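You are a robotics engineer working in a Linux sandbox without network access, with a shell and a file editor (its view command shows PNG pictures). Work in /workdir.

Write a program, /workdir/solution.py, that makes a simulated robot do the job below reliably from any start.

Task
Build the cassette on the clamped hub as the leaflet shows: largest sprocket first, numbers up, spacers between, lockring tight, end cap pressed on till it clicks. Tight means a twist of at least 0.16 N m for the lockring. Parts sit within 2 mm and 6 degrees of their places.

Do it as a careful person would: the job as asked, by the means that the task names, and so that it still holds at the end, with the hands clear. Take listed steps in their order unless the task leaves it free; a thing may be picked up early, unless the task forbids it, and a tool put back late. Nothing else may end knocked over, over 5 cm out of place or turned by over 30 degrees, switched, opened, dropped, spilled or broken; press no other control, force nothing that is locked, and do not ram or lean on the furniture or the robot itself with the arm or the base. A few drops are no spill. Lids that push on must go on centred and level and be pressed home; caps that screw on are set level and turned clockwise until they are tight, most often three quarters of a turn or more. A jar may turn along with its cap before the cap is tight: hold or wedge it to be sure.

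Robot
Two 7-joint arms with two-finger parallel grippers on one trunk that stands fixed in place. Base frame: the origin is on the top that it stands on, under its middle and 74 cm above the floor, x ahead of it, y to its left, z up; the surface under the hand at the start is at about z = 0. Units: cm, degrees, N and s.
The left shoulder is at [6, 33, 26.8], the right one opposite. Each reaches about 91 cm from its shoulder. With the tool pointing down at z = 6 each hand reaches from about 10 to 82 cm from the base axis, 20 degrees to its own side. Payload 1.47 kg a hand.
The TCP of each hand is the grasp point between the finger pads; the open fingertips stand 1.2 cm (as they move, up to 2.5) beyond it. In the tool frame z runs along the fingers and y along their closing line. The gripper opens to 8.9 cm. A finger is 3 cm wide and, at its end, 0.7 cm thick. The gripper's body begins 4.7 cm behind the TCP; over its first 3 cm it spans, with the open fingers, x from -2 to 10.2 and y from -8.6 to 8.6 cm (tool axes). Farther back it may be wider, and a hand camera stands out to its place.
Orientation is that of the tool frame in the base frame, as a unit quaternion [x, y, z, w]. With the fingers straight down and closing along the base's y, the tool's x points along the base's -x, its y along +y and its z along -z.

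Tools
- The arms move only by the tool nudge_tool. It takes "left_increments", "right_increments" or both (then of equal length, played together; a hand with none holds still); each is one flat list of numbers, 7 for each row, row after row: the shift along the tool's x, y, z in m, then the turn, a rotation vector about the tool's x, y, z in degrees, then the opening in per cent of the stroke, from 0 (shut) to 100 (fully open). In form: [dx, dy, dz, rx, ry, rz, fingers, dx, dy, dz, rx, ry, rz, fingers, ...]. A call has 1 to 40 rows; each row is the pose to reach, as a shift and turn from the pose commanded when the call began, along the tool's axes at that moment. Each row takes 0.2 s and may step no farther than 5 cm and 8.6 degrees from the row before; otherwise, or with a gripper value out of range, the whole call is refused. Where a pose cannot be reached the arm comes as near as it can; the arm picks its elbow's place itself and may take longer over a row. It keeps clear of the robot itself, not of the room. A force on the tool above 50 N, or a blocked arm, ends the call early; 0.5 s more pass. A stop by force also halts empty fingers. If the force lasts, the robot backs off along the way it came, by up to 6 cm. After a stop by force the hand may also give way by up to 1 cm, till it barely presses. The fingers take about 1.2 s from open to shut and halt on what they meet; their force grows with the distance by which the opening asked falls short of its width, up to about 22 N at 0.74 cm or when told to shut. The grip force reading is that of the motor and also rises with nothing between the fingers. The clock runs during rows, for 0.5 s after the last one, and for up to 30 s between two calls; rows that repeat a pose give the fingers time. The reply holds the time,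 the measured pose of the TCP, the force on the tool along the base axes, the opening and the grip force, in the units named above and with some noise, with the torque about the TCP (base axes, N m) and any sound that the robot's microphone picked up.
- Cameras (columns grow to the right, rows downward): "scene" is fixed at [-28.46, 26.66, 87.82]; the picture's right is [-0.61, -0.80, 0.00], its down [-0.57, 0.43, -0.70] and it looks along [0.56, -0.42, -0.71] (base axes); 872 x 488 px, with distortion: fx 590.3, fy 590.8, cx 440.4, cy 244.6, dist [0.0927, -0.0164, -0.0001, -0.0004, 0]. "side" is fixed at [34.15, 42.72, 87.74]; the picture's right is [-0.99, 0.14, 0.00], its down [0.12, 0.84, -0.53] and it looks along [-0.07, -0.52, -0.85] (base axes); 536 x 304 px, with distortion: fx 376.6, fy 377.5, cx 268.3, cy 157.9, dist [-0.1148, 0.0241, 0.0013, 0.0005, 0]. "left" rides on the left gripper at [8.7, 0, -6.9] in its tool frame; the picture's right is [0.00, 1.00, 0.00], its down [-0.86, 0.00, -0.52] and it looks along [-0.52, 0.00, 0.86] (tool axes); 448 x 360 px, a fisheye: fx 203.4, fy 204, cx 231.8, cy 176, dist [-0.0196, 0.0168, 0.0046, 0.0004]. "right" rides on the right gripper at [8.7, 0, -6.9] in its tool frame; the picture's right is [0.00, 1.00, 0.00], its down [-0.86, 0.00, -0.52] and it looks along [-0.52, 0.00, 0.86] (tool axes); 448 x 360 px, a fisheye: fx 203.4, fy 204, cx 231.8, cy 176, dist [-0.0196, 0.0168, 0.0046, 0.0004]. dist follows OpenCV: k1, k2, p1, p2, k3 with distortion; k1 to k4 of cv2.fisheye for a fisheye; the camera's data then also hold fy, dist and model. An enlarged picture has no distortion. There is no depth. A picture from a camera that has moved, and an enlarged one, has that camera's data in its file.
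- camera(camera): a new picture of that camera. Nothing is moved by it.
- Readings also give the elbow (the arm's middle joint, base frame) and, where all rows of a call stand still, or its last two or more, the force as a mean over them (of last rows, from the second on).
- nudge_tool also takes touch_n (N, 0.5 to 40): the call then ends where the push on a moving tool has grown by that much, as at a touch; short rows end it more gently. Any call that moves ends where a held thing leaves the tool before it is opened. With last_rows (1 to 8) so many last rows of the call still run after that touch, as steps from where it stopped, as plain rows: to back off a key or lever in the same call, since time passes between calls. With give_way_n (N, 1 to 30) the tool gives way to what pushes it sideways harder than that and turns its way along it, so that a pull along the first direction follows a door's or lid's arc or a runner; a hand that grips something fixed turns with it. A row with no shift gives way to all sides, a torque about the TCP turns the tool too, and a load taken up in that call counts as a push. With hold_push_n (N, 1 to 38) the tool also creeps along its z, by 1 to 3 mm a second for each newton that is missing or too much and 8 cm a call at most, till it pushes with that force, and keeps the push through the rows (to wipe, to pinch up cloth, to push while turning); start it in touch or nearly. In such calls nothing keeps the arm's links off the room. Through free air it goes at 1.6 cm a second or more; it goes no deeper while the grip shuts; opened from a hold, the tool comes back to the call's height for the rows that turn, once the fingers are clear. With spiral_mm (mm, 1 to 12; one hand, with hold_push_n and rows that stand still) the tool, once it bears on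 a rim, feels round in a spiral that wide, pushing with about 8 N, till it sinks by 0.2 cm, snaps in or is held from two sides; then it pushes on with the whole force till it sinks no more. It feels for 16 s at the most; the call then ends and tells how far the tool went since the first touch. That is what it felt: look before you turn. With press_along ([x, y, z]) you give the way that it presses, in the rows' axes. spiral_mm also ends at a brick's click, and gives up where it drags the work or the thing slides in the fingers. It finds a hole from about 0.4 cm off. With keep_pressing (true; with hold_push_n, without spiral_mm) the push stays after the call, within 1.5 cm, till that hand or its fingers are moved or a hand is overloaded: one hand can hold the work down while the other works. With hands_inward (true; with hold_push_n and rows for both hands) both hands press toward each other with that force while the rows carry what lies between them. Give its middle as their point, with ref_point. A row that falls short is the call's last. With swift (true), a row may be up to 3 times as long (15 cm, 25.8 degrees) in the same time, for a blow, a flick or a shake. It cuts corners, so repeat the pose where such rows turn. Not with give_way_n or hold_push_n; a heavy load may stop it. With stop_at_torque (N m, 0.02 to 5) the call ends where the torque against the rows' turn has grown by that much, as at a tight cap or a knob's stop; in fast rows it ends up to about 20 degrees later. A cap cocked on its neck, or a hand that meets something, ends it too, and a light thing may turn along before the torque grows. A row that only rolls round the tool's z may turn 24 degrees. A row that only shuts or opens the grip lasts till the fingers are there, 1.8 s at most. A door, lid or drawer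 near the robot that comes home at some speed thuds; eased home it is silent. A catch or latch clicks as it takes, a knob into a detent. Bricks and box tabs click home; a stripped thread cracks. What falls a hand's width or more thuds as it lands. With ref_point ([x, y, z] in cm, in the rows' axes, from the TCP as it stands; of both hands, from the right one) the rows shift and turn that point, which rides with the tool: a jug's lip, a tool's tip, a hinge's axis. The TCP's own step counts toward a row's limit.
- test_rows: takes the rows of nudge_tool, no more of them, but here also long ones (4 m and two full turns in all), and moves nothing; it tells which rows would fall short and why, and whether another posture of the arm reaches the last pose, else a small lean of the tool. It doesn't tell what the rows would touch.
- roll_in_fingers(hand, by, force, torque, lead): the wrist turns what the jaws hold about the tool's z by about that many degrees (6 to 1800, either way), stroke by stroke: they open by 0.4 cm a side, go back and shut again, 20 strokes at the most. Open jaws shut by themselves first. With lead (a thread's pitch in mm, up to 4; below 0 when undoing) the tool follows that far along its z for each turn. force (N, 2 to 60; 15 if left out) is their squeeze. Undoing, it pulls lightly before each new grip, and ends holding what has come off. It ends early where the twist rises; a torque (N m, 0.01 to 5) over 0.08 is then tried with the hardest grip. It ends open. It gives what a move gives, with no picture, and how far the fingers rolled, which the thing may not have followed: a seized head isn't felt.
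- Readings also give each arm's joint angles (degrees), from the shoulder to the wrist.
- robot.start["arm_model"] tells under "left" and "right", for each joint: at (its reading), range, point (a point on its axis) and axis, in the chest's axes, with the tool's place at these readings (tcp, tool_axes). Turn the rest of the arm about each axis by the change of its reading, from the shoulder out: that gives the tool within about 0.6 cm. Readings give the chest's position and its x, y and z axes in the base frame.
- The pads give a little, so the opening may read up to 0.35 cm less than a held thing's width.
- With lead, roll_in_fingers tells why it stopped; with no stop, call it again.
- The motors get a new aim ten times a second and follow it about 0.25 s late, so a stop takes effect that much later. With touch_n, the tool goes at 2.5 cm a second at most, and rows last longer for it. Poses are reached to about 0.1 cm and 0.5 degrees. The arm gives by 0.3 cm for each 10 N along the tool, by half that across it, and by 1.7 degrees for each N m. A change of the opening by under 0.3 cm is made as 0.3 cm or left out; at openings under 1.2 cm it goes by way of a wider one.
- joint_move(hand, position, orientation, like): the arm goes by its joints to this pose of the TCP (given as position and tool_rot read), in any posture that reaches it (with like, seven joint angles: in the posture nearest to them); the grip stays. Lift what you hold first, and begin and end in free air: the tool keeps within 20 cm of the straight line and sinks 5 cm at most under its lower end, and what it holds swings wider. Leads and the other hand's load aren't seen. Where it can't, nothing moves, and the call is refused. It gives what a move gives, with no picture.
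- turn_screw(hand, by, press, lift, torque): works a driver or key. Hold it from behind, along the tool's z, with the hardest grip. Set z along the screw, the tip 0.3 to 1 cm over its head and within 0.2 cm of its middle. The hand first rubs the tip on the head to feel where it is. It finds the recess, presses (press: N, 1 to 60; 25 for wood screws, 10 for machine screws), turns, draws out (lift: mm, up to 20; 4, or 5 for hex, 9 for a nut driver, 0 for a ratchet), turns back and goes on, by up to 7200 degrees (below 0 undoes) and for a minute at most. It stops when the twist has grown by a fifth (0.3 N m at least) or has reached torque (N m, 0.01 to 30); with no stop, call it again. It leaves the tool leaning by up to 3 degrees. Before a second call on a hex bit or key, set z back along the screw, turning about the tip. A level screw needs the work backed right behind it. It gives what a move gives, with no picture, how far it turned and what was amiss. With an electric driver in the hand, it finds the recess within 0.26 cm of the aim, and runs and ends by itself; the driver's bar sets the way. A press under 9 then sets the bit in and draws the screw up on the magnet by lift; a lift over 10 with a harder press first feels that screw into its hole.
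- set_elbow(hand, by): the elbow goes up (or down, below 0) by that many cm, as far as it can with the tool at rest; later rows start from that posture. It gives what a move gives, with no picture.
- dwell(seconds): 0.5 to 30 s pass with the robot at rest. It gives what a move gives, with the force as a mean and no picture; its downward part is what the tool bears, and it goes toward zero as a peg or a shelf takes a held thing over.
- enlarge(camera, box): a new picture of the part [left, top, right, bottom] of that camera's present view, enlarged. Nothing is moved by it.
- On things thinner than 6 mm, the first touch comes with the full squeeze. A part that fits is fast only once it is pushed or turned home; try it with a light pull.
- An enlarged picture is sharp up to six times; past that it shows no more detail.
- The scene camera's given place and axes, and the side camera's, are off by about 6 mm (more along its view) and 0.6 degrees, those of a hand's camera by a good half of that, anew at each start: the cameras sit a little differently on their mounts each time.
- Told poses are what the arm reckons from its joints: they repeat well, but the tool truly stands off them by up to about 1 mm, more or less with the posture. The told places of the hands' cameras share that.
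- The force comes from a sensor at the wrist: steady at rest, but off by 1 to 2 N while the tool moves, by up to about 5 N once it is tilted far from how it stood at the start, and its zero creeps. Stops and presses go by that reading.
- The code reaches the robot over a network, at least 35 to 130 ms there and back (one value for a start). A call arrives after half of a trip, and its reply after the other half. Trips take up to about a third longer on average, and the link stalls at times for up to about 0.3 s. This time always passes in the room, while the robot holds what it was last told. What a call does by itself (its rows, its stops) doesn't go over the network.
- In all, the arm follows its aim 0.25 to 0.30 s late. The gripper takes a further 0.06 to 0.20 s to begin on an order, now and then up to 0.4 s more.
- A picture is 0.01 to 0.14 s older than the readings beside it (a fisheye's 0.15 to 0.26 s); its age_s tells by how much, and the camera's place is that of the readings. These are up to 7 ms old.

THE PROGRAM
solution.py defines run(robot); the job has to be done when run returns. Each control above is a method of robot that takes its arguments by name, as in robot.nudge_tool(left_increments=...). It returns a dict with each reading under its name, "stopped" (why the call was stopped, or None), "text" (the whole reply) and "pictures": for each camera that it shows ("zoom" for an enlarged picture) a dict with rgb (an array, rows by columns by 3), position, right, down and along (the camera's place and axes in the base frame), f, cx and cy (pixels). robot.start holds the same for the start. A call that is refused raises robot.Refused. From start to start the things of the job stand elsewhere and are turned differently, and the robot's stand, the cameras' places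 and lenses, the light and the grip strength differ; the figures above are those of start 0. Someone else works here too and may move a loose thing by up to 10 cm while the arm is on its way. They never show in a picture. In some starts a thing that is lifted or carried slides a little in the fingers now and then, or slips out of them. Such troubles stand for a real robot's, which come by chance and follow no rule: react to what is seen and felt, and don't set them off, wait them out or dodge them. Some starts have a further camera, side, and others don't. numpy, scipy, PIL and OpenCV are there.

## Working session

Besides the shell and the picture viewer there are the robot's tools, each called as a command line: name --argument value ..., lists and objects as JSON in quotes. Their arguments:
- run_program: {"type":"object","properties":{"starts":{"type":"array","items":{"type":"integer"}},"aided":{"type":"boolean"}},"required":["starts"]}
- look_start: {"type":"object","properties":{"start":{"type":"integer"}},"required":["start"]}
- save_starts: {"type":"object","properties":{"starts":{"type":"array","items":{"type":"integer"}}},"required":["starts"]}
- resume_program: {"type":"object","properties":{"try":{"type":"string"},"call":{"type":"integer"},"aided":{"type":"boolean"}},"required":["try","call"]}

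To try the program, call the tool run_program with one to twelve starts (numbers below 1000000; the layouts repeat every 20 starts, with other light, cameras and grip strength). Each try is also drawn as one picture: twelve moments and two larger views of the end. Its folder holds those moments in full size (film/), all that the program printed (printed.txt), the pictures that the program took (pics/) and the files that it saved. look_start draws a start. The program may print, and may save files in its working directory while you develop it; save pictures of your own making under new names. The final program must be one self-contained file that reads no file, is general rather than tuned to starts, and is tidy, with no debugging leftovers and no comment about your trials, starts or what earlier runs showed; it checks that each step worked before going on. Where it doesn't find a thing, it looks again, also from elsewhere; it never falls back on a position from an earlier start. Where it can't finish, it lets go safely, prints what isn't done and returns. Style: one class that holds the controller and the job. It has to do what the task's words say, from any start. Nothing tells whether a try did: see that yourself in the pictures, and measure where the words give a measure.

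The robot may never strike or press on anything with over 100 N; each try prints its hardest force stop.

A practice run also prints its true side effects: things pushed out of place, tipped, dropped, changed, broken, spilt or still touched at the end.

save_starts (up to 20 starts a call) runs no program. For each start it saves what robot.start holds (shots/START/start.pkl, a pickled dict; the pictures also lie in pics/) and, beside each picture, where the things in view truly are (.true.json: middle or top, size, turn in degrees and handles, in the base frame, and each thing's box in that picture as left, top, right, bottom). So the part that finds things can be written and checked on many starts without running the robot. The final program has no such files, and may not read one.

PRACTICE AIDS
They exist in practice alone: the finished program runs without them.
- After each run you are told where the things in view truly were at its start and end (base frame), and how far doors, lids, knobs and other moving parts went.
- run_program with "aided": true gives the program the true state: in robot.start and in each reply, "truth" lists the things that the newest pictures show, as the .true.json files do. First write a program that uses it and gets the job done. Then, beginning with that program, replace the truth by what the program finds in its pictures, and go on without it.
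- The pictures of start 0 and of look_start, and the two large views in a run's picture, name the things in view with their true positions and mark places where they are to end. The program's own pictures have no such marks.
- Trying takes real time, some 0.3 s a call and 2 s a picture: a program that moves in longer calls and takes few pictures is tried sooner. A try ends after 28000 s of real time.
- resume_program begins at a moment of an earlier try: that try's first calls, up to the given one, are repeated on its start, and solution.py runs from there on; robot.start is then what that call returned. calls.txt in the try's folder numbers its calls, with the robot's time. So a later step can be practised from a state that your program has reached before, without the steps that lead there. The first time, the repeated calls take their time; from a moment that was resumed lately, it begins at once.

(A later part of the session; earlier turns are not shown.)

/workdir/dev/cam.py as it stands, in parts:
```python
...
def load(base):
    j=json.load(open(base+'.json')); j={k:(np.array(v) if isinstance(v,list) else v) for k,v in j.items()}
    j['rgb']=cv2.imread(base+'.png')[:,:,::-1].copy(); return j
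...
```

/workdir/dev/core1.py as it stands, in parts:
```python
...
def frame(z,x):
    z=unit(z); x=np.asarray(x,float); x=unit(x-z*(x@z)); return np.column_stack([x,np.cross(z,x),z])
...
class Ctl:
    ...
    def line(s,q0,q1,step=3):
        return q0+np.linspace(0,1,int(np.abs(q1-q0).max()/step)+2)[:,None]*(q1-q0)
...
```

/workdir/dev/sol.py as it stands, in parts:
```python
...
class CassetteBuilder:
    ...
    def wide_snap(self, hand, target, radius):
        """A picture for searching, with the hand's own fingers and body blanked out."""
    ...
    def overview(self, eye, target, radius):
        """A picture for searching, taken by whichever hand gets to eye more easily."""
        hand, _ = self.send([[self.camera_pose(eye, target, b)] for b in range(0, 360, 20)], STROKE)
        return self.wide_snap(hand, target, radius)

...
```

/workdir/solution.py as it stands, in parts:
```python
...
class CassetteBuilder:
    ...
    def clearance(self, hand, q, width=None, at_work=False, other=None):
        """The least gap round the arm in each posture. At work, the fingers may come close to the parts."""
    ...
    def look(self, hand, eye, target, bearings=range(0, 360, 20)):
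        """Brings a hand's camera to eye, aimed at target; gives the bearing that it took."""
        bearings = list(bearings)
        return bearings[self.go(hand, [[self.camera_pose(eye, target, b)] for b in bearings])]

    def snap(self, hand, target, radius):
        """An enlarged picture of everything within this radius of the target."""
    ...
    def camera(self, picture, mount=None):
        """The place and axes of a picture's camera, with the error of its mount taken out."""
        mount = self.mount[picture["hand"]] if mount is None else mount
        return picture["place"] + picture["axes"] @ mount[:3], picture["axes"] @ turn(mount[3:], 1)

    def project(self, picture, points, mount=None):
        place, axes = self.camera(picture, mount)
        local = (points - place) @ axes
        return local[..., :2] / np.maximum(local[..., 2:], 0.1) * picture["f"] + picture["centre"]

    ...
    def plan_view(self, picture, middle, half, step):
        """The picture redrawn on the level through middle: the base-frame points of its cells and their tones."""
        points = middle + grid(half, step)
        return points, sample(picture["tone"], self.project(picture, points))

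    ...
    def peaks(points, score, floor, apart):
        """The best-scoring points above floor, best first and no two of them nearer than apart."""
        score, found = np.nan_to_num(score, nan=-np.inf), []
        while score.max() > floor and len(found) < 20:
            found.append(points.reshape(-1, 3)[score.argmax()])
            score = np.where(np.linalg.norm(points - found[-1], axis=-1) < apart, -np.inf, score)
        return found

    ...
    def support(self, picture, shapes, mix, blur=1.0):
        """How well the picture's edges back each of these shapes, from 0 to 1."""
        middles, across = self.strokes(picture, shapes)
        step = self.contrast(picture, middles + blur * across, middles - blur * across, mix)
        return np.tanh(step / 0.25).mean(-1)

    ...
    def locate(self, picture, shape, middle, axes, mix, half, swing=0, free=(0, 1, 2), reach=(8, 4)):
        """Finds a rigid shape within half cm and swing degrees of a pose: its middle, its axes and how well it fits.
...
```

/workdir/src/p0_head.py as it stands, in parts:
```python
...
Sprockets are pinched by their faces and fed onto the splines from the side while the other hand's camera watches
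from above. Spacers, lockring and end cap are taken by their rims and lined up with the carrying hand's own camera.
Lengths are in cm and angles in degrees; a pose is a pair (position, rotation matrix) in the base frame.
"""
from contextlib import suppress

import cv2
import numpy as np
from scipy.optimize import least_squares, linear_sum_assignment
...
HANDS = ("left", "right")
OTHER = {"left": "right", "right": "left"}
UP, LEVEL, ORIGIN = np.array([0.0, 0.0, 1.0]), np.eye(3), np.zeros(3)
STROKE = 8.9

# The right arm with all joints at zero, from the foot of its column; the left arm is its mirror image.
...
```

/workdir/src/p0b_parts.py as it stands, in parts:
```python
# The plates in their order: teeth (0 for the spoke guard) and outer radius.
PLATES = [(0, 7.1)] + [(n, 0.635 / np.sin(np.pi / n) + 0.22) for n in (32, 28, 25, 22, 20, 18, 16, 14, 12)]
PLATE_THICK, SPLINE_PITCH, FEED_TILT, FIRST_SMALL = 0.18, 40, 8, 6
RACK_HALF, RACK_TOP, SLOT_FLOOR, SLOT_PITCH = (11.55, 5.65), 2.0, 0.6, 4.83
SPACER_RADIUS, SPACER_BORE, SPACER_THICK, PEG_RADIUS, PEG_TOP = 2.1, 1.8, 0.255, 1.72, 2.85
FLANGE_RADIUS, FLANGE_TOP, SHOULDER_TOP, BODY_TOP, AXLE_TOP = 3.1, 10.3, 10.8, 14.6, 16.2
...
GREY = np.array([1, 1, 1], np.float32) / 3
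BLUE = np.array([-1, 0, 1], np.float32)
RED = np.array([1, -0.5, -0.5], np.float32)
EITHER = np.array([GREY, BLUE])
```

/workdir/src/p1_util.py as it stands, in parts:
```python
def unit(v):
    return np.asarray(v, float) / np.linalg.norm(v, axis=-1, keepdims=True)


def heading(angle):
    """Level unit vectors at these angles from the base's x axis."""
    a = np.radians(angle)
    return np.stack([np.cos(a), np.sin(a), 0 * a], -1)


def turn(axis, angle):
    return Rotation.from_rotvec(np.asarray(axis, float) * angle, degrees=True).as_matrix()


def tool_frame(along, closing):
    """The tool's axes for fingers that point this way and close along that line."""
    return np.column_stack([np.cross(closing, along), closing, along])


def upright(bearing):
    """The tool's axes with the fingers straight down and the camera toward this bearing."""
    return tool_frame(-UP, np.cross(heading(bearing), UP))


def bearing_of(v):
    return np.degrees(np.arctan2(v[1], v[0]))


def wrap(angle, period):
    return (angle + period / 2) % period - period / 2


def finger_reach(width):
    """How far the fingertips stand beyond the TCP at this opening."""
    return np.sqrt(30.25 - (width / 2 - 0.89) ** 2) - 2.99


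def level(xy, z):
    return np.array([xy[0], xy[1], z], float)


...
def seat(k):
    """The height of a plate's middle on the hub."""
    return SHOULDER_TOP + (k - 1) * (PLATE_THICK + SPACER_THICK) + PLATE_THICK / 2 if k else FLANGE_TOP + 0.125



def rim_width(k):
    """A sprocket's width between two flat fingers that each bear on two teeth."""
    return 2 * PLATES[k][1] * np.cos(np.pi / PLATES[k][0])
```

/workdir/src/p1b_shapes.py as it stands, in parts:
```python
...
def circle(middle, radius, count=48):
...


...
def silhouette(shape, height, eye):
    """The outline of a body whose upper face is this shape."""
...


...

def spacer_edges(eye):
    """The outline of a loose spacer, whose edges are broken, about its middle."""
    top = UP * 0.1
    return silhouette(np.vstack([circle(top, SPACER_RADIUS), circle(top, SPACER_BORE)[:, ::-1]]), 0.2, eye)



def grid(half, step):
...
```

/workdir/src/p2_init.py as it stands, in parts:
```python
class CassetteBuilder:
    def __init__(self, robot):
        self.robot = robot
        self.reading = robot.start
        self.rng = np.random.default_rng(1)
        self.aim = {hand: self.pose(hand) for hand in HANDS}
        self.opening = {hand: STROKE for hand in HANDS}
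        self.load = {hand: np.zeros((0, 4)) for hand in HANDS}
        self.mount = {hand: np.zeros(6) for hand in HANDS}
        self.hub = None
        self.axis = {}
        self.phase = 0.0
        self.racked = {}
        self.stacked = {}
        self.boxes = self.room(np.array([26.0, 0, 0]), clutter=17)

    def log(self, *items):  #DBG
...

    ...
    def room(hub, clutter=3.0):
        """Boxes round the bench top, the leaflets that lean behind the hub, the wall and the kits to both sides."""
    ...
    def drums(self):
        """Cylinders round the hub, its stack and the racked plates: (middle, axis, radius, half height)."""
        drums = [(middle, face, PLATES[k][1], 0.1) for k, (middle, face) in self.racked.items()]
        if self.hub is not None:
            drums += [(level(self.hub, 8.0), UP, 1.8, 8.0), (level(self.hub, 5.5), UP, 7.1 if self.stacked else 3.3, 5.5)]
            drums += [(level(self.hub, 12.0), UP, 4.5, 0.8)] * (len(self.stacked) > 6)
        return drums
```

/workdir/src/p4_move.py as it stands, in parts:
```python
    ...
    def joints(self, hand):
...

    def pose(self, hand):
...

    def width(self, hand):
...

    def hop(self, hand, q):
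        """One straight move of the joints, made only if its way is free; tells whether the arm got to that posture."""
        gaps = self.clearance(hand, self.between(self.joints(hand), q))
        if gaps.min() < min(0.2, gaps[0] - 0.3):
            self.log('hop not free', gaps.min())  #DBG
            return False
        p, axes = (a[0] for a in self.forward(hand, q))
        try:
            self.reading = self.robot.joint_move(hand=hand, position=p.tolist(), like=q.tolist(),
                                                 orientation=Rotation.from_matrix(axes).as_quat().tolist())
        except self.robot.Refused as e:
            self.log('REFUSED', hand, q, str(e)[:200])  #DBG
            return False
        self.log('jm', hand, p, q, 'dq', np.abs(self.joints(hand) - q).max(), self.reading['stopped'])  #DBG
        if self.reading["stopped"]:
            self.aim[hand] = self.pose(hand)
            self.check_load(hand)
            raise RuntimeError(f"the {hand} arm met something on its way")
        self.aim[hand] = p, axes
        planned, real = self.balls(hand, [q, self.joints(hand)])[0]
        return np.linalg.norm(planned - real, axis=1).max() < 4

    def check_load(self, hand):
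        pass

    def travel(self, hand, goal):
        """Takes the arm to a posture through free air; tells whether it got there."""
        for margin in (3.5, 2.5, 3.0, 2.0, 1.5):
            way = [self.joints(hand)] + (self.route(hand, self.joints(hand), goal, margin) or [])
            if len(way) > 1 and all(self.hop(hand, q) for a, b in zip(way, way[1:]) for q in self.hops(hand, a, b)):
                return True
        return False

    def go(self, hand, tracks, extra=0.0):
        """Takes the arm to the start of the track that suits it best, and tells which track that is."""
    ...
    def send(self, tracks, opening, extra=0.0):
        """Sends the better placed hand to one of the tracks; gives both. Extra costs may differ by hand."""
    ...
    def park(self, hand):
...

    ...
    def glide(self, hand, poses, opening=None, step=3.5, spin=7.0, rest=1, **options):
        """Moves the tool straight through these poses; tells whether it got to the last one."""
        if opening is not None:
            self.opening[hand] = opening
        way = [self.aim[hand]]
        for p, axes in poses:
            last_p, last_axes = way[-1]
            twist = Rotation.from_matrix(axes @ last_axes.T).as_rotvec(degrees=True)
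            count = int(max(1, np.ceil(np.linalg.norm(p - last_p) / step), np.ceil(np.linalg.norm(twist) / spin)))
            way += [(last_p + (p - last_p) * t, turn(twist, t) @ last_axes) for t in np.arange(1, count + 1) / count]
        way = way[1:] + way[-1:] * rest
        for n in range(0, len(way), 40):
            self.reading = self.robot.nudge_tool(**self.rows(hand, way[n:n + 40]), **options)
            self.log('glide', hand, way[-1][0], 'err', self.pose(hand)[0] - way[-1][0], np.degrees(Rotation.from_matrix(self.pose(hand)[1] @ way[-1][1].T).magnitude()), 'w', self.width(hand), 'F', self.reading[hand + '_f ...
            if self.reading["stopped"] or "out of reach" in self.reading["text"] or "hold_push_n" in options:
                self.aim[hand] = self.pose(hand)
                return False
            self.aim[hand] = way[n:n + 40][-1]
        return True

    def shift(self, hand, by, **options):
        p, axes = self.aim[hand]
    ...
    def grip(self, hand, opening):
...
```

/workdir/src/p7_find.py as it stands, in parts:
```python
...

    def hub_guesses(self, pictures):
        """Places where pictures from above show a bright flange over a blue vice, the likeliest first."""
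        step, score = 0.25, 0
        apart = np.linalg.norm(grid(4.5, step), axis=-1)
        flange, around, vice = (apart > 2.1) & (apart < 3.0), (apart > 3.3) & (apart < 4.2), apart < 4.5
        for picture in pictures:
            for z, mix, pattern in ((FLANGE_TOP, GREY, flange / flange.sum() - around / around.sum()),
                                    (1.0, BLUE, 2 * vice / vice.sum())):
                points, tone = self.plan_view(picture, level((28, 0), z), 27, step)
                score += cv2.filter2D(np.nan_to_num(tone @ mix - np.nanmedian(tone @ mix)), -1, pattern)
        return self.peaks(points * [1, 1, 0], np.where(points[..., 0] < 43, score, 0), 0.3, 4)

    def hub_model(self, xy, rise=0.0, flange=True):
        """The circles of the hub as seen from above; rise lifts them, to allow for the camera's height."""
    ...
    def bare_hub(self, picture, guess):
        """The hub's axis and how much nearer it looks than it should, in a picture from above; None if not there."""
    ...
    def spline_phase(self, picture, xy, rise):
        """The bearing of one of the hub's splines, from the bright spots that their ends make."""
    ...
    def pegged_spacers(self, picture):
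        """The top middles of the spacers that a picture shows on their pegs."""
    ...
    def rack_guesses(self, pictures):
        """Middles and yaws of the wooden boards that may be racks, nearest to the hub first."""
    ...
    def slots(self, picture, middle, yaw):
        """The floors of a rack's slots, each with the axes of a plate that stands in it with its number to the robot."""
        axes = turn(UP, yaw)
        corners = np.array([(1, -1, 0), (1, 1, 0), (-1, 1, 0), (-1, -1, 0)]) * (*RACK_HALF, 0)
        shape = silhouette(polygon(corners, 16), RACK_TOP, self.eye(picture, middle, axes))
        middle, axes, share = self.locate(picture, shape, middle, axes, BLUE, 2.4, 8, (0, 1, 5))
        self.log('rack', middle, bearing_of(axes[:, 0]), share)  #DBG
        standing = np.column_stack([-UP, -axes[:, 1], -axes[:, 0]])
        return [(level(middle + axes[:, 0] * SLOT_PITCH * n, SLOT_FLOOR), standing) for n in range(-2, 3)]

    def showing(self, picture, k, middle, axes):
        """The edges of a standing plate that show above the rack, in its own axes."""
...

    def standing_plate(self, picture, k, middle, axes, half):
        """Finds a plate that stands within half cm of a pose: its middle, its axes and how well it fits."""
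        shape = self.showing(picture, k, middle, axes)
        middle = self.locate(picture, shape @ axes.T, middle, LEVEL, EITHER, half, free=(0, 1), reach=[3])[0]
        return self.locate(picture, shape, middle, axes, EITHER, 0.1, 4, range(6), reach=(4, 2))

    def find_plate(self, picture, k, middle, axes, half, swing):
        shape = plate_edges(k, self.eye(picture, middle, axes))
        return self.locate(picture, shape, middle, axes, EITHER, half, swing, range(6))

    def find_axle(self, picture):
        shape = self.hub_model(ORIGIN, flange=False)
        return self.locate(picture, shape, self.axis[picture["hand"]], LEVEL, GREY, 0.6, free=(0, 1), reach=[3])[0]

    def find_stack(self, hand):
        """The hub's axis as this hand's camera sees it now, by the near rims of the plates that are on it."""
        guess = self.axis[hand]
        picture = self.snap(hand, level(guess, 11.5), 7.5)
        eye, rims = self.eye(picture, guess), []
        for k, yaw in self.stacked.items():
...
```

```bash
cd /workdir; python3 - <<'E'
def sub(f,a,b,n=1):
    s=open(f).read(); assert s.count(a)>=1,(f,a); open(f,'w').write(s.replace(a,b) if n==0 else s.replace(a,b,n))
sub('src/p0b_parts.py','''EITHER = np.array([GREY, BLUE])
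''','''EITHER = np.array([GREY, BLUE])

# The round parts: outer radius, radius of the hole that shows, height of the wall that shows, the mix of colours in
# which they look dark, the height of their top where they are kept, and how far under it the fingertips go.
ROUND = {"spacer": (SPACER_RADIUS, SPACER_BORE, 0.2, GREY, PEG_TOP, 1.1),
         "lockring": (1.87, 1.17, 0.9, -RED, 1.4, 1.0),
         "end cap": (0.95, 0, 2.0, GREY, 2.0, 1.35)}
LOCKRING_SET, LOCKRING_TIGHT, CAP_HOME = 15.9, 15.3, 16.7

''')
sub('src/p1b_shapes.py','''def spacer_edges(eye):
    """The outline of a loose spacer, whose edges are broken, about its middle."""
    top = UP * 0.1
    return silhouette(np.vstack([circle(top, SPACER_RADIUS), circle(top, SPACER_BORE)[:, ::-1]]), 0.2, eye)
''','''def round_edges(name, eye, hole=True):
    """The outline of a round part about the middle of its top."""
    radius, bore, wall = ROUND[name][:3]
    rings = [circle(ORIGIN, radius)] + [circle(ORIGIN, bore)[:, ::-1]] * (hole and name == "spacer")
    return silhouette(np.vstack(rings), wall, eye)
''')
sub('src/p2_init.py','''        self.load = {hand: np.zeros((0, 4)) for hand in HANDS}
''','''        self.load = {hand: NO_LOAD for hand in HANDS}
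        self.source = {}
        self.heard = ""
''')
sub('src/p2_init.py','''        self.stacked = {}
''','''        self.spacers = []
        self.carried = None
        self.stacked = {}
        self.placed = set()
''')
sub('src/p2_init.py','''[(middle, face, PLATES[k][1], 0.1) for k, (middle, face) in self.racked.items()]''','''[(p, axes[:, 2], PLATES[k][1], 0.1) for k, (p, axes) in self.racked.items() if k != self.carried]''')
sub('src/p0_head.py','STROKE = 8.9\n','STROKE, NO_LOAD = 8.9, np.zeros((0, 4))\n')
f='src/p4_move.py'
sub(f,'''            self.reading = self.robot.joint_move(hand=hand, position=p.tolist(), like=q.tolist(),
                                                 orientation=Rotation.from_matrix(axes).as_quat().tolist())
''','''            reply = self.robot.joint_move(hand=hand, position=p.tolist(), like=q.tolist(),
                                          orientation=Rotation.from_matrix(axes).as_quat().tolist())
''')
sub(f,'''        self.log('jm', hand, p, q, 'dq', np.abs(self.joints(hand) - q).max(), self.reading['stopped'])  #DBG
        if self.reading["stopped"]:
            self.aim[hand] = self.pose(hand)
            self.check_load(hand)
            raise RuntimeError(f"the {hand} arm met something on its way")
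        self.aim[hand] = p, axes
''','''        self.log('jm', hand, p, q, 'dq', np.abs(np.array(reply[hand + '_joint angles']) - q).max(), reply['stopped'])  #DBG
        if not self.take_in(hand, reply, (p, axes)):
            raise RuntimeError(f"the {hand} arm met something on its way")
''')
sub(f,'''    def check_load(self, hand):
        pass

''','')
sub(f,'''    def hop(self''','''    def take_in(self, hand, reply, goal=None):
        """Keeps the readings of a move, checks that a held part is still there and tells whether the goal was met."""
        self.reading = reply
        self.heard += "".join(line for line in reply["text"].splitlines() if line.startswith("heard"))
        arrived = goal is not None and not reply["stopped"] and "out of reach" not in reply["text"]
        self.aim[hand] = goal if arrived else self.pose(hand)
        if not self.opening[hand] and (self.width(hand) < 0.04 or "left the tool" in (reply["stopped"] or "")):
            self.opening[hand], self.load[hand] = 1.6, NO_LOAD
            self.log('LOST', hand, self.pose(hand)[0], self.width(hand), reply['stopped'], self.heard[-30:])  #DBG
            raise RuntimeError(f"the {hand} hand has lost its part")
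        return arrived

    def hop(self''')
s=open(f).read(); a=s.index('            self.reading = self.robot.nudge_tool('); b=s.index('        return True\n\n    def shift')
s=s[:a]+'''            reply = self.robot.nudge_tool(**self.rows(hand, way[n:n + 40]), **options)
            self.log('glide', hand, way[-1][0], 'err', np.array(reply[hand + '_position']) - way[-1][0], 'w', reply[hand + '_gripper_width'], 'F', reply[hand + '_ft_force'], (reply['stopped'] or '')[:70], [l for l in reply['text'].split('\\n') if 'reach' in l or 'heard' in l])  #DBG
            if not self.take_in(hand, reply, None if "hold_push_n" in options else way[n:n + 40][-1]):
                return False
'''+s[b:]
s+='''
    def let_go(self, hand, opening):
        self.grip(hand, opening)
        self.load[hand] = NO_LOAD
        self.source.pop(hand, None)

    def pick(self, hand, track, least, most):
        """Follows a track (view, approach, grasp, lift, away) and takes a part whose width lies between two limits."""
        opening = self.opening[hand]
        self.glide(hand, track[1:2], rest=0)
        self.glide(hand, track[2:3], touch_n=5)
        if np.linalg.norm(self.pose(hand)[0] - track[2][0]) > 0.3:
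            raise RuntimeError("the fingers met something on their way to the part")
        self.grip(hand, 0)
        if not least < self.width(hand) < most:
            self.grip(hand, opening)
            raise RuntimeError("the fingers closed on something else")
        self.source[hand] = track, opening
        self.glide(hand, track[3:], step=1.5)

    def put_back(self, hand):
        """Sets a held part down where it was taken from."""
        track, opening = self.source[hand]
        self.go(hand, [track[:1:-1]])
        self.glide(hand, track[3:1:-1], step=0.6, touch_n=5)
        self.let_go(hand, opening)
        self.glide(hand, track[1:2])

    def back_off(self, hand):
        """Draws a hand back along its fingers if it is near to anything."""
        if self.clearance(hand, self.joints(hand))[0] < 2:
            self.shift(hand, -6 * self.aim[hand][1][:, 2], step=1.5)
'''
open(f,'w').write(s)
f='src/p7_find.py'
s=open(f).read(); a=s.index('    def standing_plate('); b=s.index('    def find_plate(')
s=s[:a]+'''    def standing_plate(self, picture, k, middle, axes, half):
        """Finds a plate that stands within half cm of a pose: its middle, its axes and how well it fits."""
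        def settle(start, tried):
            shape = self.showing(picture, k, start, tried)
            start = self.locate(picture, shape @ tried.T, start, LEVEL, EITHER, half, free=(0, 1), reach=[3])[0]
            return self.locate(picture, shape, start, tried, EITHER, 0.1, 4, range(6), reach=(4, 2))

        side = np.cross(UP, axes[:, 2])
        found = max((settle(middle, turn(side, lean) @ axes) for lean in (-2, 0, 2)), key=share_of)
        if found[2] < 0.6:
            rolled = [found[1] @ turn(UP, angle) for angle in range(0, 360, 3)]
            shapes = [self.showing(picture, k, found[0], a)[::2] @ a.T + found[0] for a in rolled]
            spots = (grid(0.3, 0.1) @ found[1].T).reshape(-1, 1, 1, 3)
            best = np.argmax([self.support(picture, shape + spots, EITHER).max() for shape in shapes])
            found = max(found, settle(found[0], rolled[best]), key=share_of)
        self.log('standing', k, found[0], found[0] - middle, np.degrees(found[1][:, 2] - axes[:, 2]), np.degrees(found[1][:, 0] - axes[:, 0]), found[2])  #DBG
        return found

'''+s[b:]
s=s.replace('''        standing = np.column_stack([-UP, -axes[:, 1], -axes[:, 0]])
        return [(level(middle + axes[:, 0] * SLOT_PITCH * n, SLOT_FLOOR), standing) for n in range(-2, 3)]''','''        standing = turn(axes[:, 1], 2) @ np.column_stack([-UP, -axes[:, 1], -axes[:, 0]])
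        return [(level(middle + axes[:, 0] * (SLOT_PITCH * n - 0.35), SLOT_FLOOR), standing) for n in range(-2, 3)]''')
s+='''
    def find_round(self, picture, name, top, half, axes=LEVEL, held=False):
        """Finds a round part whose top is within half cm of a place: that top, the part's axes and how well it fits."""
        shape = round_edges(name, self.eye(picture, top, axes), hole=held)
        reach = (25, 10, 4) if held else (12, 4)
        return self.locate(picture, shape, top, axes, ROUND[name][3], half, free=range(5 if held else 3), reach=reach)

    def loose_guesses(self, picture, name):
        """Places on the bench near the hub where a picture may show this part, the likeliest first."""
        radius, _, _, mix, height, _ = ROUND[name]
        step = 0.15
        points, tone = self.plan_view(picture, level(self.hub, height * 0.7), 30, step)
        tone = np.nan_to_num(tone @ mix, nan=float(np.nanmedian(tone @ mix)))
        apart = np.linalg.norm(grid(radius + 1.5, step), axis=-1)
        part = (apart < radius - 0.1) & (apart >= ROUND[name][1])
        around = (apart > radius + 0.5) & (apart < radius + 1.5)
        score = cv2.filter2D(tone, -1, around / around.sum() - part / part.sum())
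        near = np.linalg.norm((points - self.hub)[..., :2], axis=-1)
        score[(near > 29) | (near < 4) | (points[..., 0] > self.hub[0] + 16)] = 0
        return [level(p, height) for p in self.peaks(points, score, 0.3, 3)]
'''
open(f,'w').write(s)
sub('src/p1_util.py','''def level(xy, z):''','''def share_of(found):
    return found[-1]


def level(xy, z):''')
E
cat > src/p8_survey.py <<'E'

    # ------------------------------------------------------------------ survey

    def find_hub(self):
        """Looks over the bench with both hands and checks the likeliest places of the hub from close by."""
        for x, y in ((27, 12), (33, 5)):
            for hand, eye in zip(HANDS, np.array([(x, y, 47.0), (x, -y, 47.0)])):
                self.park(OTHER[hand])
                self.look(hand, eye, level(eye, 0))
                self.wide.append(self.wide_snap(hand, level(eye, 0), 60))
            for guess in self.hub_guesses(self.wide)[:3]:
                self.look("right", level(guess, 34), guess)
                seen = self.bare_hub(self.snap("right", level(guess, 12), 4.5), guess)
                if seen is not None:
                    self.hub = level(seen, 0)
                    self.boxes = self.room(self.hub)
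                    return
        raise RuntimeError("the hub is not to be seen")

    def calibrate(self, hand):
        """Finds a camera's mount error and the hub's axis, from how hub and spacers look at two bearings."""
        self.park(OTHER[hand])
        close, bearings = [], range(0, 360, 20)
        for _ in range(5):
            bearing = self.look(hand, level(self.hub, 34), self.hub, bearings)
            bearings = range(bearing + 120, bearing + 241, 20)
            self.wide.append(self.wide_snap(hand, self.hub, 30))
            picture = self.snap(hand, level(self.hub, 12), 4.5)
            seen = self.bare_hub(picture, self.hub)
            if seen is not None:
                close.append((picture, self.project(picture, self.hub_model(seen, seen[2])[::12, 0])))
                self.phase = self.spline_phase(picture, seen, seen[2])
            if len(close) == 2:
                break
        else:
            raise RuntimeError("the hub does not show from above")
        rings, sightings = [], []
        for picture in self.wide:
            for ring in self.pegged_spacers(picture) if picture["hand"] == hand else []:
                n = next((n for n, known in enumerate(rings) if np.linalg.norm(ring - known) < 2), len(rings))
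                rings += [ring] * (n == len(rings))
                sightings.append((picture, n, self.project(picture, ring)))

        def misses(v):
            mount, axis, places = v[:6], v[6:8], v[8:].reshape(-1, 2)
            far = [(self.project(p, level(places[n], PEG_TOP), mount) - at) * 350 / p["f"] for p, n, at in sightings]
            near = [(self.project(p, self.hub_model(axis)[::12, 0], mount) - at) * 730 / p["f"] for p, at in close]
            return np.r_[np.ravel(far), np.ravel(near), mount[:3] / 0.5, mount[3:] / 0.4]

        guess = np.r_[np.zeros(6), self.hub[:2], np.reshape(rings, (-1, 3))[:, :2].ravel()]
        found = least_squares(misses, guess, loss="soft_l1").x
        self.mount[hand], self.axis[hand] = found[:6], level(found[6:8], 0)
        self.spacers = [level(xy, PEG_TOP) for xy in found[8:].reshape(-1, 2)]
        self.log('calib', hand, found[:8], self.phase, len(rings), len(sightings))  #DBG

    def find_racked(self, wide):
        """Finds the racks in wide pictures, then looks at each from two sides to tell which plate stands where."""
        wanted = [k for k in range(len(PLATES)) if k not in self.stacked]
        slots, scores = [], []
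        spots = grid(0.3, 0.075).reshape(-1, 1, 1, 3)
        guesses = [(p, yaw) for p, yaw in self.rack_guesses(wide) if np.linalg.norm(p - self.hub) > 15]
        for side in (1, -1):
            for middle, yaw in [(p, yaw) for p, yaw in guesses if (p - self.hub)[1] * side > 0][:1]:
                score = 0
                for ahead in (9, -13):
                    picture = self.overview(level(middle + heading(yaw) * ahead, 38), middle + 2 * UP, 15)
                    stands = self.slots(picture, middle, yaw)
                    poses = [(k, foot - axes[:, 0] * PLATES[k][1], axes) for foot, axes in stands for k in wanted]
                    shapes = [self.showing(picture, k, p, axes)[::2] @ axes.T + p for k, p, axes in poses]
                    score += np.array([self.support(picture, shape + spots, EITHER).max() for shape in shapes]) ** 0.5
                slots += stands
                scores += list(score.reshape(5, -1))
        rows, columns = linear_sum_assignment(np.reshape(scores, (-1, len(wanted))), maximize=True)
        self.racked = {wanted[c]: (slots[r][0] - slots[r][1][:, 0] * PLATES[wanted[c]][1], slots[r][1])
                       for r, c in zip(rows, columns)}
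        self.log('racked', [wanted[c] for c in columns], np.array([scores[r][c] for r, c in zip(rows, columns)]))  #DBG

    def survey(self):
        self.wide = []
        for hand in HANDS:
            self.grip(hand, STROKE)
        self.find_hub()
        for hand in HANDS[::-1]:
            self.calibrate(hand)
        self.hub = (self.axis["left"] + self.axis["right"]) / 2
        self.find_racked(self.wide)

    def viewpoints(self):
        """Pictures of the bench round the hub from one place after another, beginning with another one each time."""
        places = np.array([(-10, 0, 40), (-4, 12, 40), (-4, -12, 40), (-14, 8, 32), (-14, -8, 32), (4, 0, 42)])
        for place in np.roll(places, -self.searches, 0):
            self.searches += 1
            try:
                picture = self.overview(self.hub + place, self.hub + place * [1, 1, 0] / 2, 28)
            except RuntimeError:
                continue
            yield picture
E
cat > src/p9_plate.py <<'E'

    # ------------------------------------------------------------------ plates

    @staticmethod
    def bite(k):
        """How far from a plate's middle the TCP holds it: deep, but clear of the hub if the plate is fed that way."""
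        return finger_reach(0) + (0.6 if k >= FIRST_SMALL else max(2.3, PLATES[k][1] - 3.2))

    def pick_track(self, k, lean, flip):
        middle, plate = self.racked[k]
        face = plate[:, 2]
        rise = unit(UP - face * face[2])
        along = turn(face, lean) @ -rise
        grasp, clear = middle - along * self.bite(k), middle - along * (PLATES[k][1] + finger_reach(0) + 1.5)
        way = [clear - along * 3 - face * 6, clear, grasp, grasp + rise * 2.5, grasp + rise * 2.5 - along * 5.5]
        return [(p, tool_frame(along, flip * face)) for p in way]

    def feed_track(self, hand, k, bearing, flip):
        """The poses that hold a pinched plate over the hub from this side, numbers up, lower it and leave it."""
        along = turn(np.cross(heading(bearing), UP), FEED_TILT) @ -heading(bearing)
        axes = tool_frame(along, flip * unit(UP - along * along[2]))
        heights = (22, 21) if k >= FIRST_SMALL else (20, 13.4)
        high, low = (level(self.axis[hand], z) - along * self.bite(k) for z in heights)
        return [(high, axes), (low, axes), (low - along * 6, axes)]

    def mismatch(self, k, plate):
        """The turn that brings the notches of a plate with these axes over the splines."""
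        return wrap(self.phase - bearing_of(plate[:, 0]), SPLINE_PITCH) if k else 0.0

    def feeds(self, hand, k, flip, held):
        """The tracks that feed a plate with these axes in the tool frame, and what its notches make each one cost."""
        tracks = [self.feed_track(hand, k, bearing if hand == "left" else -bearing, flip) for bearing in FEED_BEARINGS]
        turns = np.array([self.mismatch(k, track[0][1] @ held) for track in tracks])
        return tracks, 60 * np.maximum(np.abs(turns) - 5, 0) * (k < FIRST_SMALL)

    def choose_pinch(self, k):
        """Sends a hand to the pinch that suits both the rack and the hub; gives the hand, the lean and the flip."""
        holds = [(lean, flip) for lean in range(-50, 51, 10) for flip in (1, -1)]
        tracks, extra = [self.pick_track(k, *hold) for hold in holds], {}
        for hand in HANDS:
            costs = {flip: self.costs(hand, self.feeds(hand, k, flip, LEVEL)[0], 1) for flip in (1, -1)}
            extra[hand] = np.array([
                2 * abs(lean) + (costs[flip] + self.feeds(hand, k, flip, track[0][1].T @ self.racked[k][1])[1]).min()
                for (lean, flip), track in zip(holds, tracks)])
        hand, n = self.send(tracks, 1.6, extra)
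        self.log('hold', k, hand, holds[n])  #DBG
        return hand, *holds[n]

    def sight_plate(self, hand, k):
        """Takes a last look at a racked plate, and forgets its place if it is not there."""
        middle, axes = self.racked.pop(k)
        *pose, share = self.standing_plate(self.snap(hand, middle, PLATES[k][1] + 2), k, middle, axes, 1.5)
        if share < 0.5:
            raise RuntimeError("the plate is not in its slot")
        self.racked[k] = tuple(pose)

    def reslot(self, k):
        """Takes a small sprocket that is too near an arm's column by its rim and stands it two slots farther off."""
        across = rim_width(k)

        def track(lean, flip):
            middle, plate = self.racked[k]
            face = unit(plate[:, 2] * [1, 1, 0])
            along, low = (turn(np.cross(face, UP), lean) @ v for v in (-UP, -face))
            grasp = middle + along * (0.75 - finger_reach(across)) - low * 0.7
            way = [-along * 8, -along * 5, ORIGIN, UP * 2.5, UP * 2.5 - face * 2 * SLOT_PITCH]
            return [(grasp + p, tool_frame(along, flip * np.cross(UP, face))) for p in way]

        holds = [(lean, flip) for lean in range(25, 51, 5) for flip in (1, -1)]
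        hand, n = self.send([track(*hold) for hold in holds], across + 1.2)
        self.sight_plate(hand, k)
        way, (middle, plate) = track(*holds[n]), self.racked[k]
        self.pick(hand, way, across - 0.5, across + 0.4)
        top, axes = way[-1]
        for aside in (0, 0.12, -0.12, 0.24, -0.24):
            goal = top + plate[:, 2] * aside - UP * 2.5
            self.glide(hand, [(goal + UP * 2.2, axes), (goal, axes)], step=0.5, touch_n=4)
            if self.pose(hand)[0][2] < goal[2] + 0.9:
                break
        self.let_go(hand, across + 1.2)
        self.shift(hand, -7 * axes[:, 2])
        self.racked[k] = middle + goal - way[2][0], plate

    def take_plate(self, k):
        """Pinches a plate and brings it over the hub; gives the hand and the plate's pose in its tool frame."""
        try:
            hand, lean, flip = self.choose_pinch(k)
        except RuntimeError:
            if k < FIRST_SMALL or self.racked[k][0][0] > self.hub[0] - 3:
                raise
            self.reslot(k)
            hand, lean, flip = self.choose_pinch(k)
        self.sight_plate(hand, k)
        track = self.pick_track(k, lean, flip)
        offset, held = UP * self.bite(k), track[2][1].T @ self.racked[k][1]
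        self.pick(hand, track, 0.04, 0.5)
        rim = heading(np.arange(0, 360, 30))[:, [0, 2, 1]] * (PLATES[k][1] - 1) + offset
        self.load[hand], self.carried = np.c_[rim, np.full(len(rim), 1.3)], k
        self.go(hand, *self.feeds(hand, k, flip, held))
        return hand, offset, held

    def plate_in_hand(self, viewer, hand, k, offset, held, rough):
        """Where a plate sits in a hand, as the viewer's camera sees it: its pose in the tool frame and the picture."""
        p, axes = self.pose(hand)
        picture = self.snap(viewer, p + axes @ offset, PLATES[k][1] + 1.0)
        for half, swing in ((0.2, 2), (1.2, 12), (2.0, 30))[rough:]:
            middle, plate, share = self.find_plate(picture, k, p + axes @ offset, axes @ held, half, swing)
            self.log('in hand', k, 'slide', (middle - p) @ axes - offset, np.degrees(Rotation.from_matrix(axes.T @ plate @ held.T).as_rotvec()), share)  #DBG
            if share > 0.4:
                return (middle - p) @ axes, axes.T @ plate, picture
        raise RuntimeError("the plate does not show in the fingers")

    def release_plate(self, hand, k):
        self.let_go(hand, 0.8)
        self.shift(hand, self.aim[hand][1][:, 2] * (self.bite(k) - PLATES[k][1] - 3.6), step=1)

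    def feed_plate(self, k, hand, offset, held):
        """Lines a pinched plate up under the other hand's camera, starts it on the splines and lets it slide."""
        viewer = OTHER[hand]
        self.shift(hand, -2.7 * UP, rest=0)
        self.grip(viewer, STROKE)
        self.look(viewer, level(self.axis[viewer], 36), self.axis[viewer])
        for n in range(5):
            offset, held, picture = self.plate_in_hand(viewer, hand, k, offset, held, rough=n == 0)
            axle, axes = self.find_axle(picture), self.pose(hand)[1]
            self.log('feed', k, self.pose(hand)[0] + axes @ offset - axle, self.mismatch(k, axes @ held))  #DBG
            axes = turn(UP, self.mismatch(k, axes @ held)) @ axes
            if n == 0:
                self.glide(hand, [(level(axle, 17.3) - axes @ offset, axes)], rest=0)
            self.glide(hand, [(level(axle, 15.3 if n else 15.7) - axes @ offset, axes)], touch_n=4)
            if n:
                self.glide(hand, [(level(axle, max(13.5, seat(k) + 1.2)) - axes @ offset, axes)], step=0.3, touch_n=7)
                if (self.pose(hand)[0] + axes @ offset)[2] < 14.4:
                    break
                self.glide(hand, [(level(axle, 15.7) - axes @ offset, axes)])
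        self.stacked[k] = bearing_of((axes @ held)[:, 0])
        self.release_plate(hand, k)
        self.shift(hand, 5 * UP, rest=0)

    def hand_over(self, k, giver, offset, held):
        """The other hand takes a pinched sprocket by its rim; gives the sprocket's pose in its tool frame."""
        hand, across = OTHER[giver], rim_width(k)
        self.shift(giver, -UP, rest=0)

        def track():
            p, axes = self.pose(giver)
            plate, away = axes @ held, bearing_of(held[2])
            tool = tool_frame(-plate[:, 2], plate @ heading(away + 90 - wrap(away, 360 / PLATES[k][0])))
            return [(p + axes @ offset + plate[:, 2] * (finger_reach(across) + z), tool) for z in (5, 1.5, -0.35)]

        self.grip(hand, min(STROKE, across + 1.6))
        load, self.load[giver] = self.load[giver], NO_LOAD
        try:
            self.go(hand, [track()])
            for n in (1, 2):
                offset, held, _ = self.plate_in_hand(hand, giver, k, offset, held, rough=n == 1)
                self.glide(hand, track()[n:n + 1], touch_n=5)
            self.grip(hand, 0)
            if abs(self.width(hand) - across) > 0.45:
                self.grip(hand, min(STROKE, across + 1.6))
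                raise RuntimeError("the second hand did not get the sprocket by its rim")
        finally:
            self.load[giver] = load
        (p, axes), (q, others) = self.pose(hand), self.pose(giver)
        self.release_plate(giver, k)
        self.park(giver)
        return (q + others @ offset - p) @ axes, axes.T @ others @ held

    def lower_plate(self, k, hand, offset, held):
        """Sets a sprocket that is held by its rim on the splines."""
        for n in range(5):
            offset, held, _ = self.plate_in_hand(hand, hand, k, offset, held, rough=False)
            axis, plate = self.find_stack(hand), self.pose(hand)[1] @ held
            yaw = bearing_of(plate[:, 0]) + self.mismatch(k, plate)
            axes = turn(UP, yaw) @ held.T
            self.glide(hand, [(level(axis, 15.2 if n else 17.0) - axes @ offset, axes)], touch_n=5)
            if n:
                self.glide(hand, [(level(axis, seat(k) - 0.3) - axes @ offset, axes)], step=0.2, touch_n=7)
                height = (self.pose(hand)[0] + axes @ offset)[2] - axis[2]
                self.log('small at', height - seat(k), self.reading[hand + '_ft_force'])  #DBG
                if height < 14.5 or n == 4:
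                    break
                self.glide(hand, [(level(axis, 17.0) - axes @ offset, axes)])
        self.stacked[k] = yaw
        self.let_go(hand, min(STROKE, rim_width(k) + 0.9))
        self.glide(hand, [(level(self.aim[hand][0], 22), axes)])

    def hub_tracks(self, hand, heights, bearings=range(0, 360, 20)):
        return [[(level(self.axis[hand], z), upright(b)) for z in heights] for b in bearings]

    def press(self, hand, top, opening, force=6, rub=None, bearings=range(0, 360, 20)):
        """Presses down with a fingertip on each side of the axle; gives how far above top the tips were stopped.

        rub is a shift and a twist through which the fingertips drag what they press on, with a wiggle at the end.
        """
        self.park(OTHER[hand])
        self.grip(hand, opening)
        reach = finger_reach(opening)
        tracks = self.hub_tracks(hand, (22, max(16, top + 1) + reach, top + reach - 0.06 * force), bearings)
        track = tracks[self.go(hand, tracks)]
        self.glide(hand, track[1:2], rest=0)
        self.glide(hand, track[2:], step=0.4, touch_n=force)
        if rub is not None:
            p, axes = self.aim[hand]
            way = [(p + rub[0] + a / 5000 * heading(a), turn(UP, rub[1] + 3 * heading(a / 2)[1]) @ axes)
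                   for a in range(0, 721, 40)]
            self.glide(hand, way, step=0.1, spin=2, hold_push_n=4)
            self.shift(hand, 0.5 * UP)
            self.glide(hand, [(level(self.aim[hand][0], track[2][0][2]), self.aim[hand][1])], step=0.3, touch_n=force)
        height = self.pose(hand)[0][2] - reach - top
        self.log('press', top, height, rub)  #DBG
        self.glide(hand, [(level(self.aim[hand][0], 20), self.aim[hand][1])])
        return height

    def plate_on_hub(self, hand, k):
        """How a plate lies on the hub: its middle from the axle's foot, its axes and how well it fits."""
        self.grip(hand, STROKE)
        self.look(hand, level(self.axis[hand], 36), self.axis[hand])
        picture = self.snap(hand, level(self.hub, seat(k)), PLATES[k][1] + 1.2)
        axle, plate = self.find_axle(picture), turn(UP, self.stacked[k])
        middle, plate, share = max((self.find_plate(picture, k, level(axle, z), plate, 0.5, 20)
                                    for z in np.linspace(seat(k), 14.7, 4)), key=share_of)
        self.log('on hub', k, middle - level(axle, seat(k)), np.degrees(plate[:2, 2]), self.mismatch(k, plate), share)  #DBG
        return middle - axle, plate, share

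    def seat_plate(self, hand, k):
        """Presses a plate home; where it stays high, drags it to where the camera says that it belongs."""
        top, rub = seat(k) + PLATE_THICK / 2, None
        for n in range(6):
            if self.press(hand, top, 3.9 if k else 5.5, 6 + n, rub, range(70 * n, 70 * n + (60 if n else 360), 20)) < 0.17:
                return
            middle, plate, share = self.plate_on_hub(hand, k)
            rub = (-level(middle, 0), self.mismatch(k, plate)) if share > 0.4 else (ORIGIN, 12 * (-1) ** n)
        raise RuntimeError("the plate does not go home")

    def fit_plate(self, k):
        hand = self.nearer_hand()
        if k not in self.stacked:
            if k not in self.racked:
                self.find_racked(list(islice(self.viewpoints(), 3)))
            if k not in self.racked:
                raise RuntimeError("the plate is not to be seen")
            giver, offset, held = self.take_plate(k)
            hand = OTHER[giver]
            if k < FIRST_SMALL:
                self.feed_plate(k, giver, offset, held)
            else:
                self.lower_plate(k, hand, *self.hand_over(k, giver, offset, held))
        self.racked.pop(k, None)
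        self.seat_plate(hand, k)

    def nearer_hand(self):
        return min(HANDS, key=lambda hand: np.linalg.norm(self.pose(hand)[0] - self.hub))
E
cat > src/pa_ring.py <<'E'

    # ------------------------------------------------------------------ round parts

    @staticmethod
    def rim_track(name, top, lean, bearing):
        """The way to take a round part by its rim; leaning fingers hold it near their lower edge."""
        axes = turn(upright(bearing)[:, 1], lean) @ upright(bearing)
        along, high, aside = axes[:, 2], axes[:, 0] * np.sign(axes[2, 0]), min(1, abs(lean) / 25)
        tips = top + UP * ((1.5 - aside) * high[2] - ROUND[name][5]) + high * aside
        grasp = tips - along * finger_reach(2 * ROUND[name][0])
        return [(grasp + p, axes) for p in (-along * 8, -along * 4, ORIGIN, UP * 1.5, UP * 1.5 - along * 4)]

    def take_round(self, name, tops):
        """Takes the handiest of some round parts, striking it from the list; gives the hand and its pose in the tool."""
        radius = ROUND[name][0]
        for leans in ([0], [0, 15, -15, 25, -25, 35, -35, 45, -45]):
            holds = [(n, lean, b) for n in range(len(tops)) for lean in leans for b in range(0, 360, 20)]
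            tracks = [self.rim_track(name, tops[n], lean, b) for n, lean, b in holds]
            if min(self.costs(hand, tracks, 2 * radius + 1).min() for hand in HANDS) < 150:
                break
        beside = [any(0 < np.linalg.norm(top - tops[n]) < 7 and abs(unit(top - tops[n]) @ track[0][1][:, 1]) > 0.7
                      for top in tops) for (n, _, _), track in zip(holds, tracks)]
        extra = 4 * np.abs([lean for _, lean, _ in holds]) + 40 * np.array(beside)
        hand, best = self.send(tracks, 2 * radius + (1 if name == "spacer" else 1.6), extra)
        n, lean, bearing = holds[best]
        guess = tops.pop(n)
        self.glide(hand, tracks[best][1:2])
        top, _, share = self.find_round(self.snap(hand, guess, radius + 1.6), name, guess, 1.3)
        self.log('take', name, hand, lean, bearing, top, top - guess, share)  #DBG
        if share < 0.55 or abs(top[2] - guess[2]) > 0.5:
            raise RuntimeError(f"the {name} is not where it was seen")
        track = self.rim_track(name, top, lean, bearing)
        self.pick(hand, track, 2 * radius - 0.22, 2 * radius + 0.2)
        grasp, axes = track[2]
        self.load[hand] = np.array([[*(top - grasp - UP * ROUND[name][2] / 2) @ axes, radius + 0.4]])
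        return hand, (top - grasp) @ axes, axes.T

    def round_in_hand(self, hand, name, offset, held):
        """Where a round part sits in the fingers: the middle of its top and its axes, in the tool frame."""
        p, axes = self.pose(hand)
        picture = self.snap(hand, p + axes @ offset, ROUND[name][0] + 1.3)
        top, part, share = max((self.find_round(picture, name, p + axes @ offset, 1.0, turn(axes[:, 1], tilt) @ axes @ held, True)
                                for tilt in (0, 15, -15)), key=share_of)
        self.log('in hand', name, 'slide', (top - p) @ axes - offset, np.degrees(part[:2, 2]), share)  #DBG
        if share < 0.45:
            raise RuntimeError(f"the {name} does not show in the fingers")
        return (top - p) @ axes, axes.T @ part

    def set_round(self, hand, name, offset, held, start, rest, force):
        """Lines a held round part up with the hub, its top at the height start, and lowers it toward the height rest.

        It is let go once it is within 0.3 cm of that, or as near as the fingertips allow.
        """
        above = AXLE_TOP + ROUND[name][4] * (name != "spacer") + 1.9
        turns = [turn(UP, b) @ held.T for b in range(0, 360, 20)]
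        tracks = [[(level(self.axis[hand], z) - a @ offset, a) for z in (above + 2.5, above, rest)] for a in turns]
        self.glide(hand, tracks[self.go(hand, tracks)][1:2])
        for n in range(4):
            offset, held = self.round_in_hand(hand, name, offset, held)
            axis, axes = self.find_stack(hand), self.pose(hand)[1]
            tilt = np.degrees(np.cross(axes @ held[:, 2], UP))
            axes = turn(tilt, np.linalg.norm(tilt) > 3) @ axes
            goal = rest
            if name == "spacer":
                tips = axes[2] @ (UP * finger_reach(self.width(hand)) - offset) - 1.5 * abs(axes[2, 0])
                goal = rest - SPACER_THICK - tips
            self.glide(hand, [(level(axis, z) - axes @ offset, axes) for z in (above - 0.8, start)], rest=0, step=1.5)
            self.glide(hand, [(level(axis, goal - 0.3) - axes @ offset, axes)], step=0.25, touch_n=force)
            height = (self.pose(hand)[0] + axes @ offset)[2] - goal
            self.log('set', name, height, axis[2], self.reading[hand + '_ft_force'])  #DBG
            if height < 0.3 or n == 3:
                break
            self.glide(hand, [(level(axis, above) - axes @ offset, axes)], step=1.5)
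        self.placed.add(name)
        self.let_go(hand, 2 * ROUND[name][0] + 0.9)
        self.glide(hand, [(level(self.aim[hand][0], 20.5), axes)])

    def spacer_lies_flat(self, hand, top):
        guess = level(self.axis[hand], top)
        picture = self.snap(hand, guess, 3.4)
        eye = self.eye(picture, guess)
        shape = round_edges("spacer", eye, hole=False)
        shape = shape[unit(shape.mean(1)[:, :2]) @ unit(eye[:2]) > -0.4]
        found, _, share = self.locate(picture, shape, guess, LEVEL, GREY, 0.3, free=(0, 1), reach=[4])
        self.log('spacer lies', found - guess, share)  #DBG
        return share > 0.7 and np.linalg.norm(found - guess) < 0.3

    def fit_spacer(self, k):
        hand, top = self.nearer_hand(), seat(k) + PLATE_THICK / 2 + SPACER_THICK
        if "spacer" not in self.placed:
            if not self.spacers:
                self.spacers = next(filter(None, map(self.pegged_spacers, self.viewpoints())), [])
            if not self.spacers:
                raise RuntimeError("no spacer is to be seen")
            try:
                hand, offset, held = self.take_round("spacer", self.spacers)
            except RuntimeError:
                self.spacers = []
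                raise
            self.set_round(hand, "spacer", offset, held, 15.3, top, 5)
            if self.spacer_lies_flat(hand, top):
                return self.placed.remove("spacer")
        for n in range(4):
            rub = (ORIGIN, 0) if n else None
            if self.press(hand, top, 3.75, 6, rub, range(90 * n, 90 * n + (60 if n else 360), 20)) < 0.15:
                return self.placed.remove("spacer")
        raise RuntimeError("the spacer does not go home")

    def take_loose(self, name):
        """Finds a round part on the bench and takes it."""
        for picture in self.viewpoints():
            found = [self.find_round(picture, name, guess, 1.0) for guess in self.loose_guesses(picture, name)[:5]]
            self.log('loose', name, [(np.round(f[0], 1).tolist(), round(f[2], 2)) for f in found])  #DBG
            for top, _, share in sorted(found, key=share_of, reverse=True):
                if share > 0.7:
                    sight = top - self.camera(picture)[0]
                    rise = ROUND[name][4] - top[2]
                    if abs(rise) < 6:
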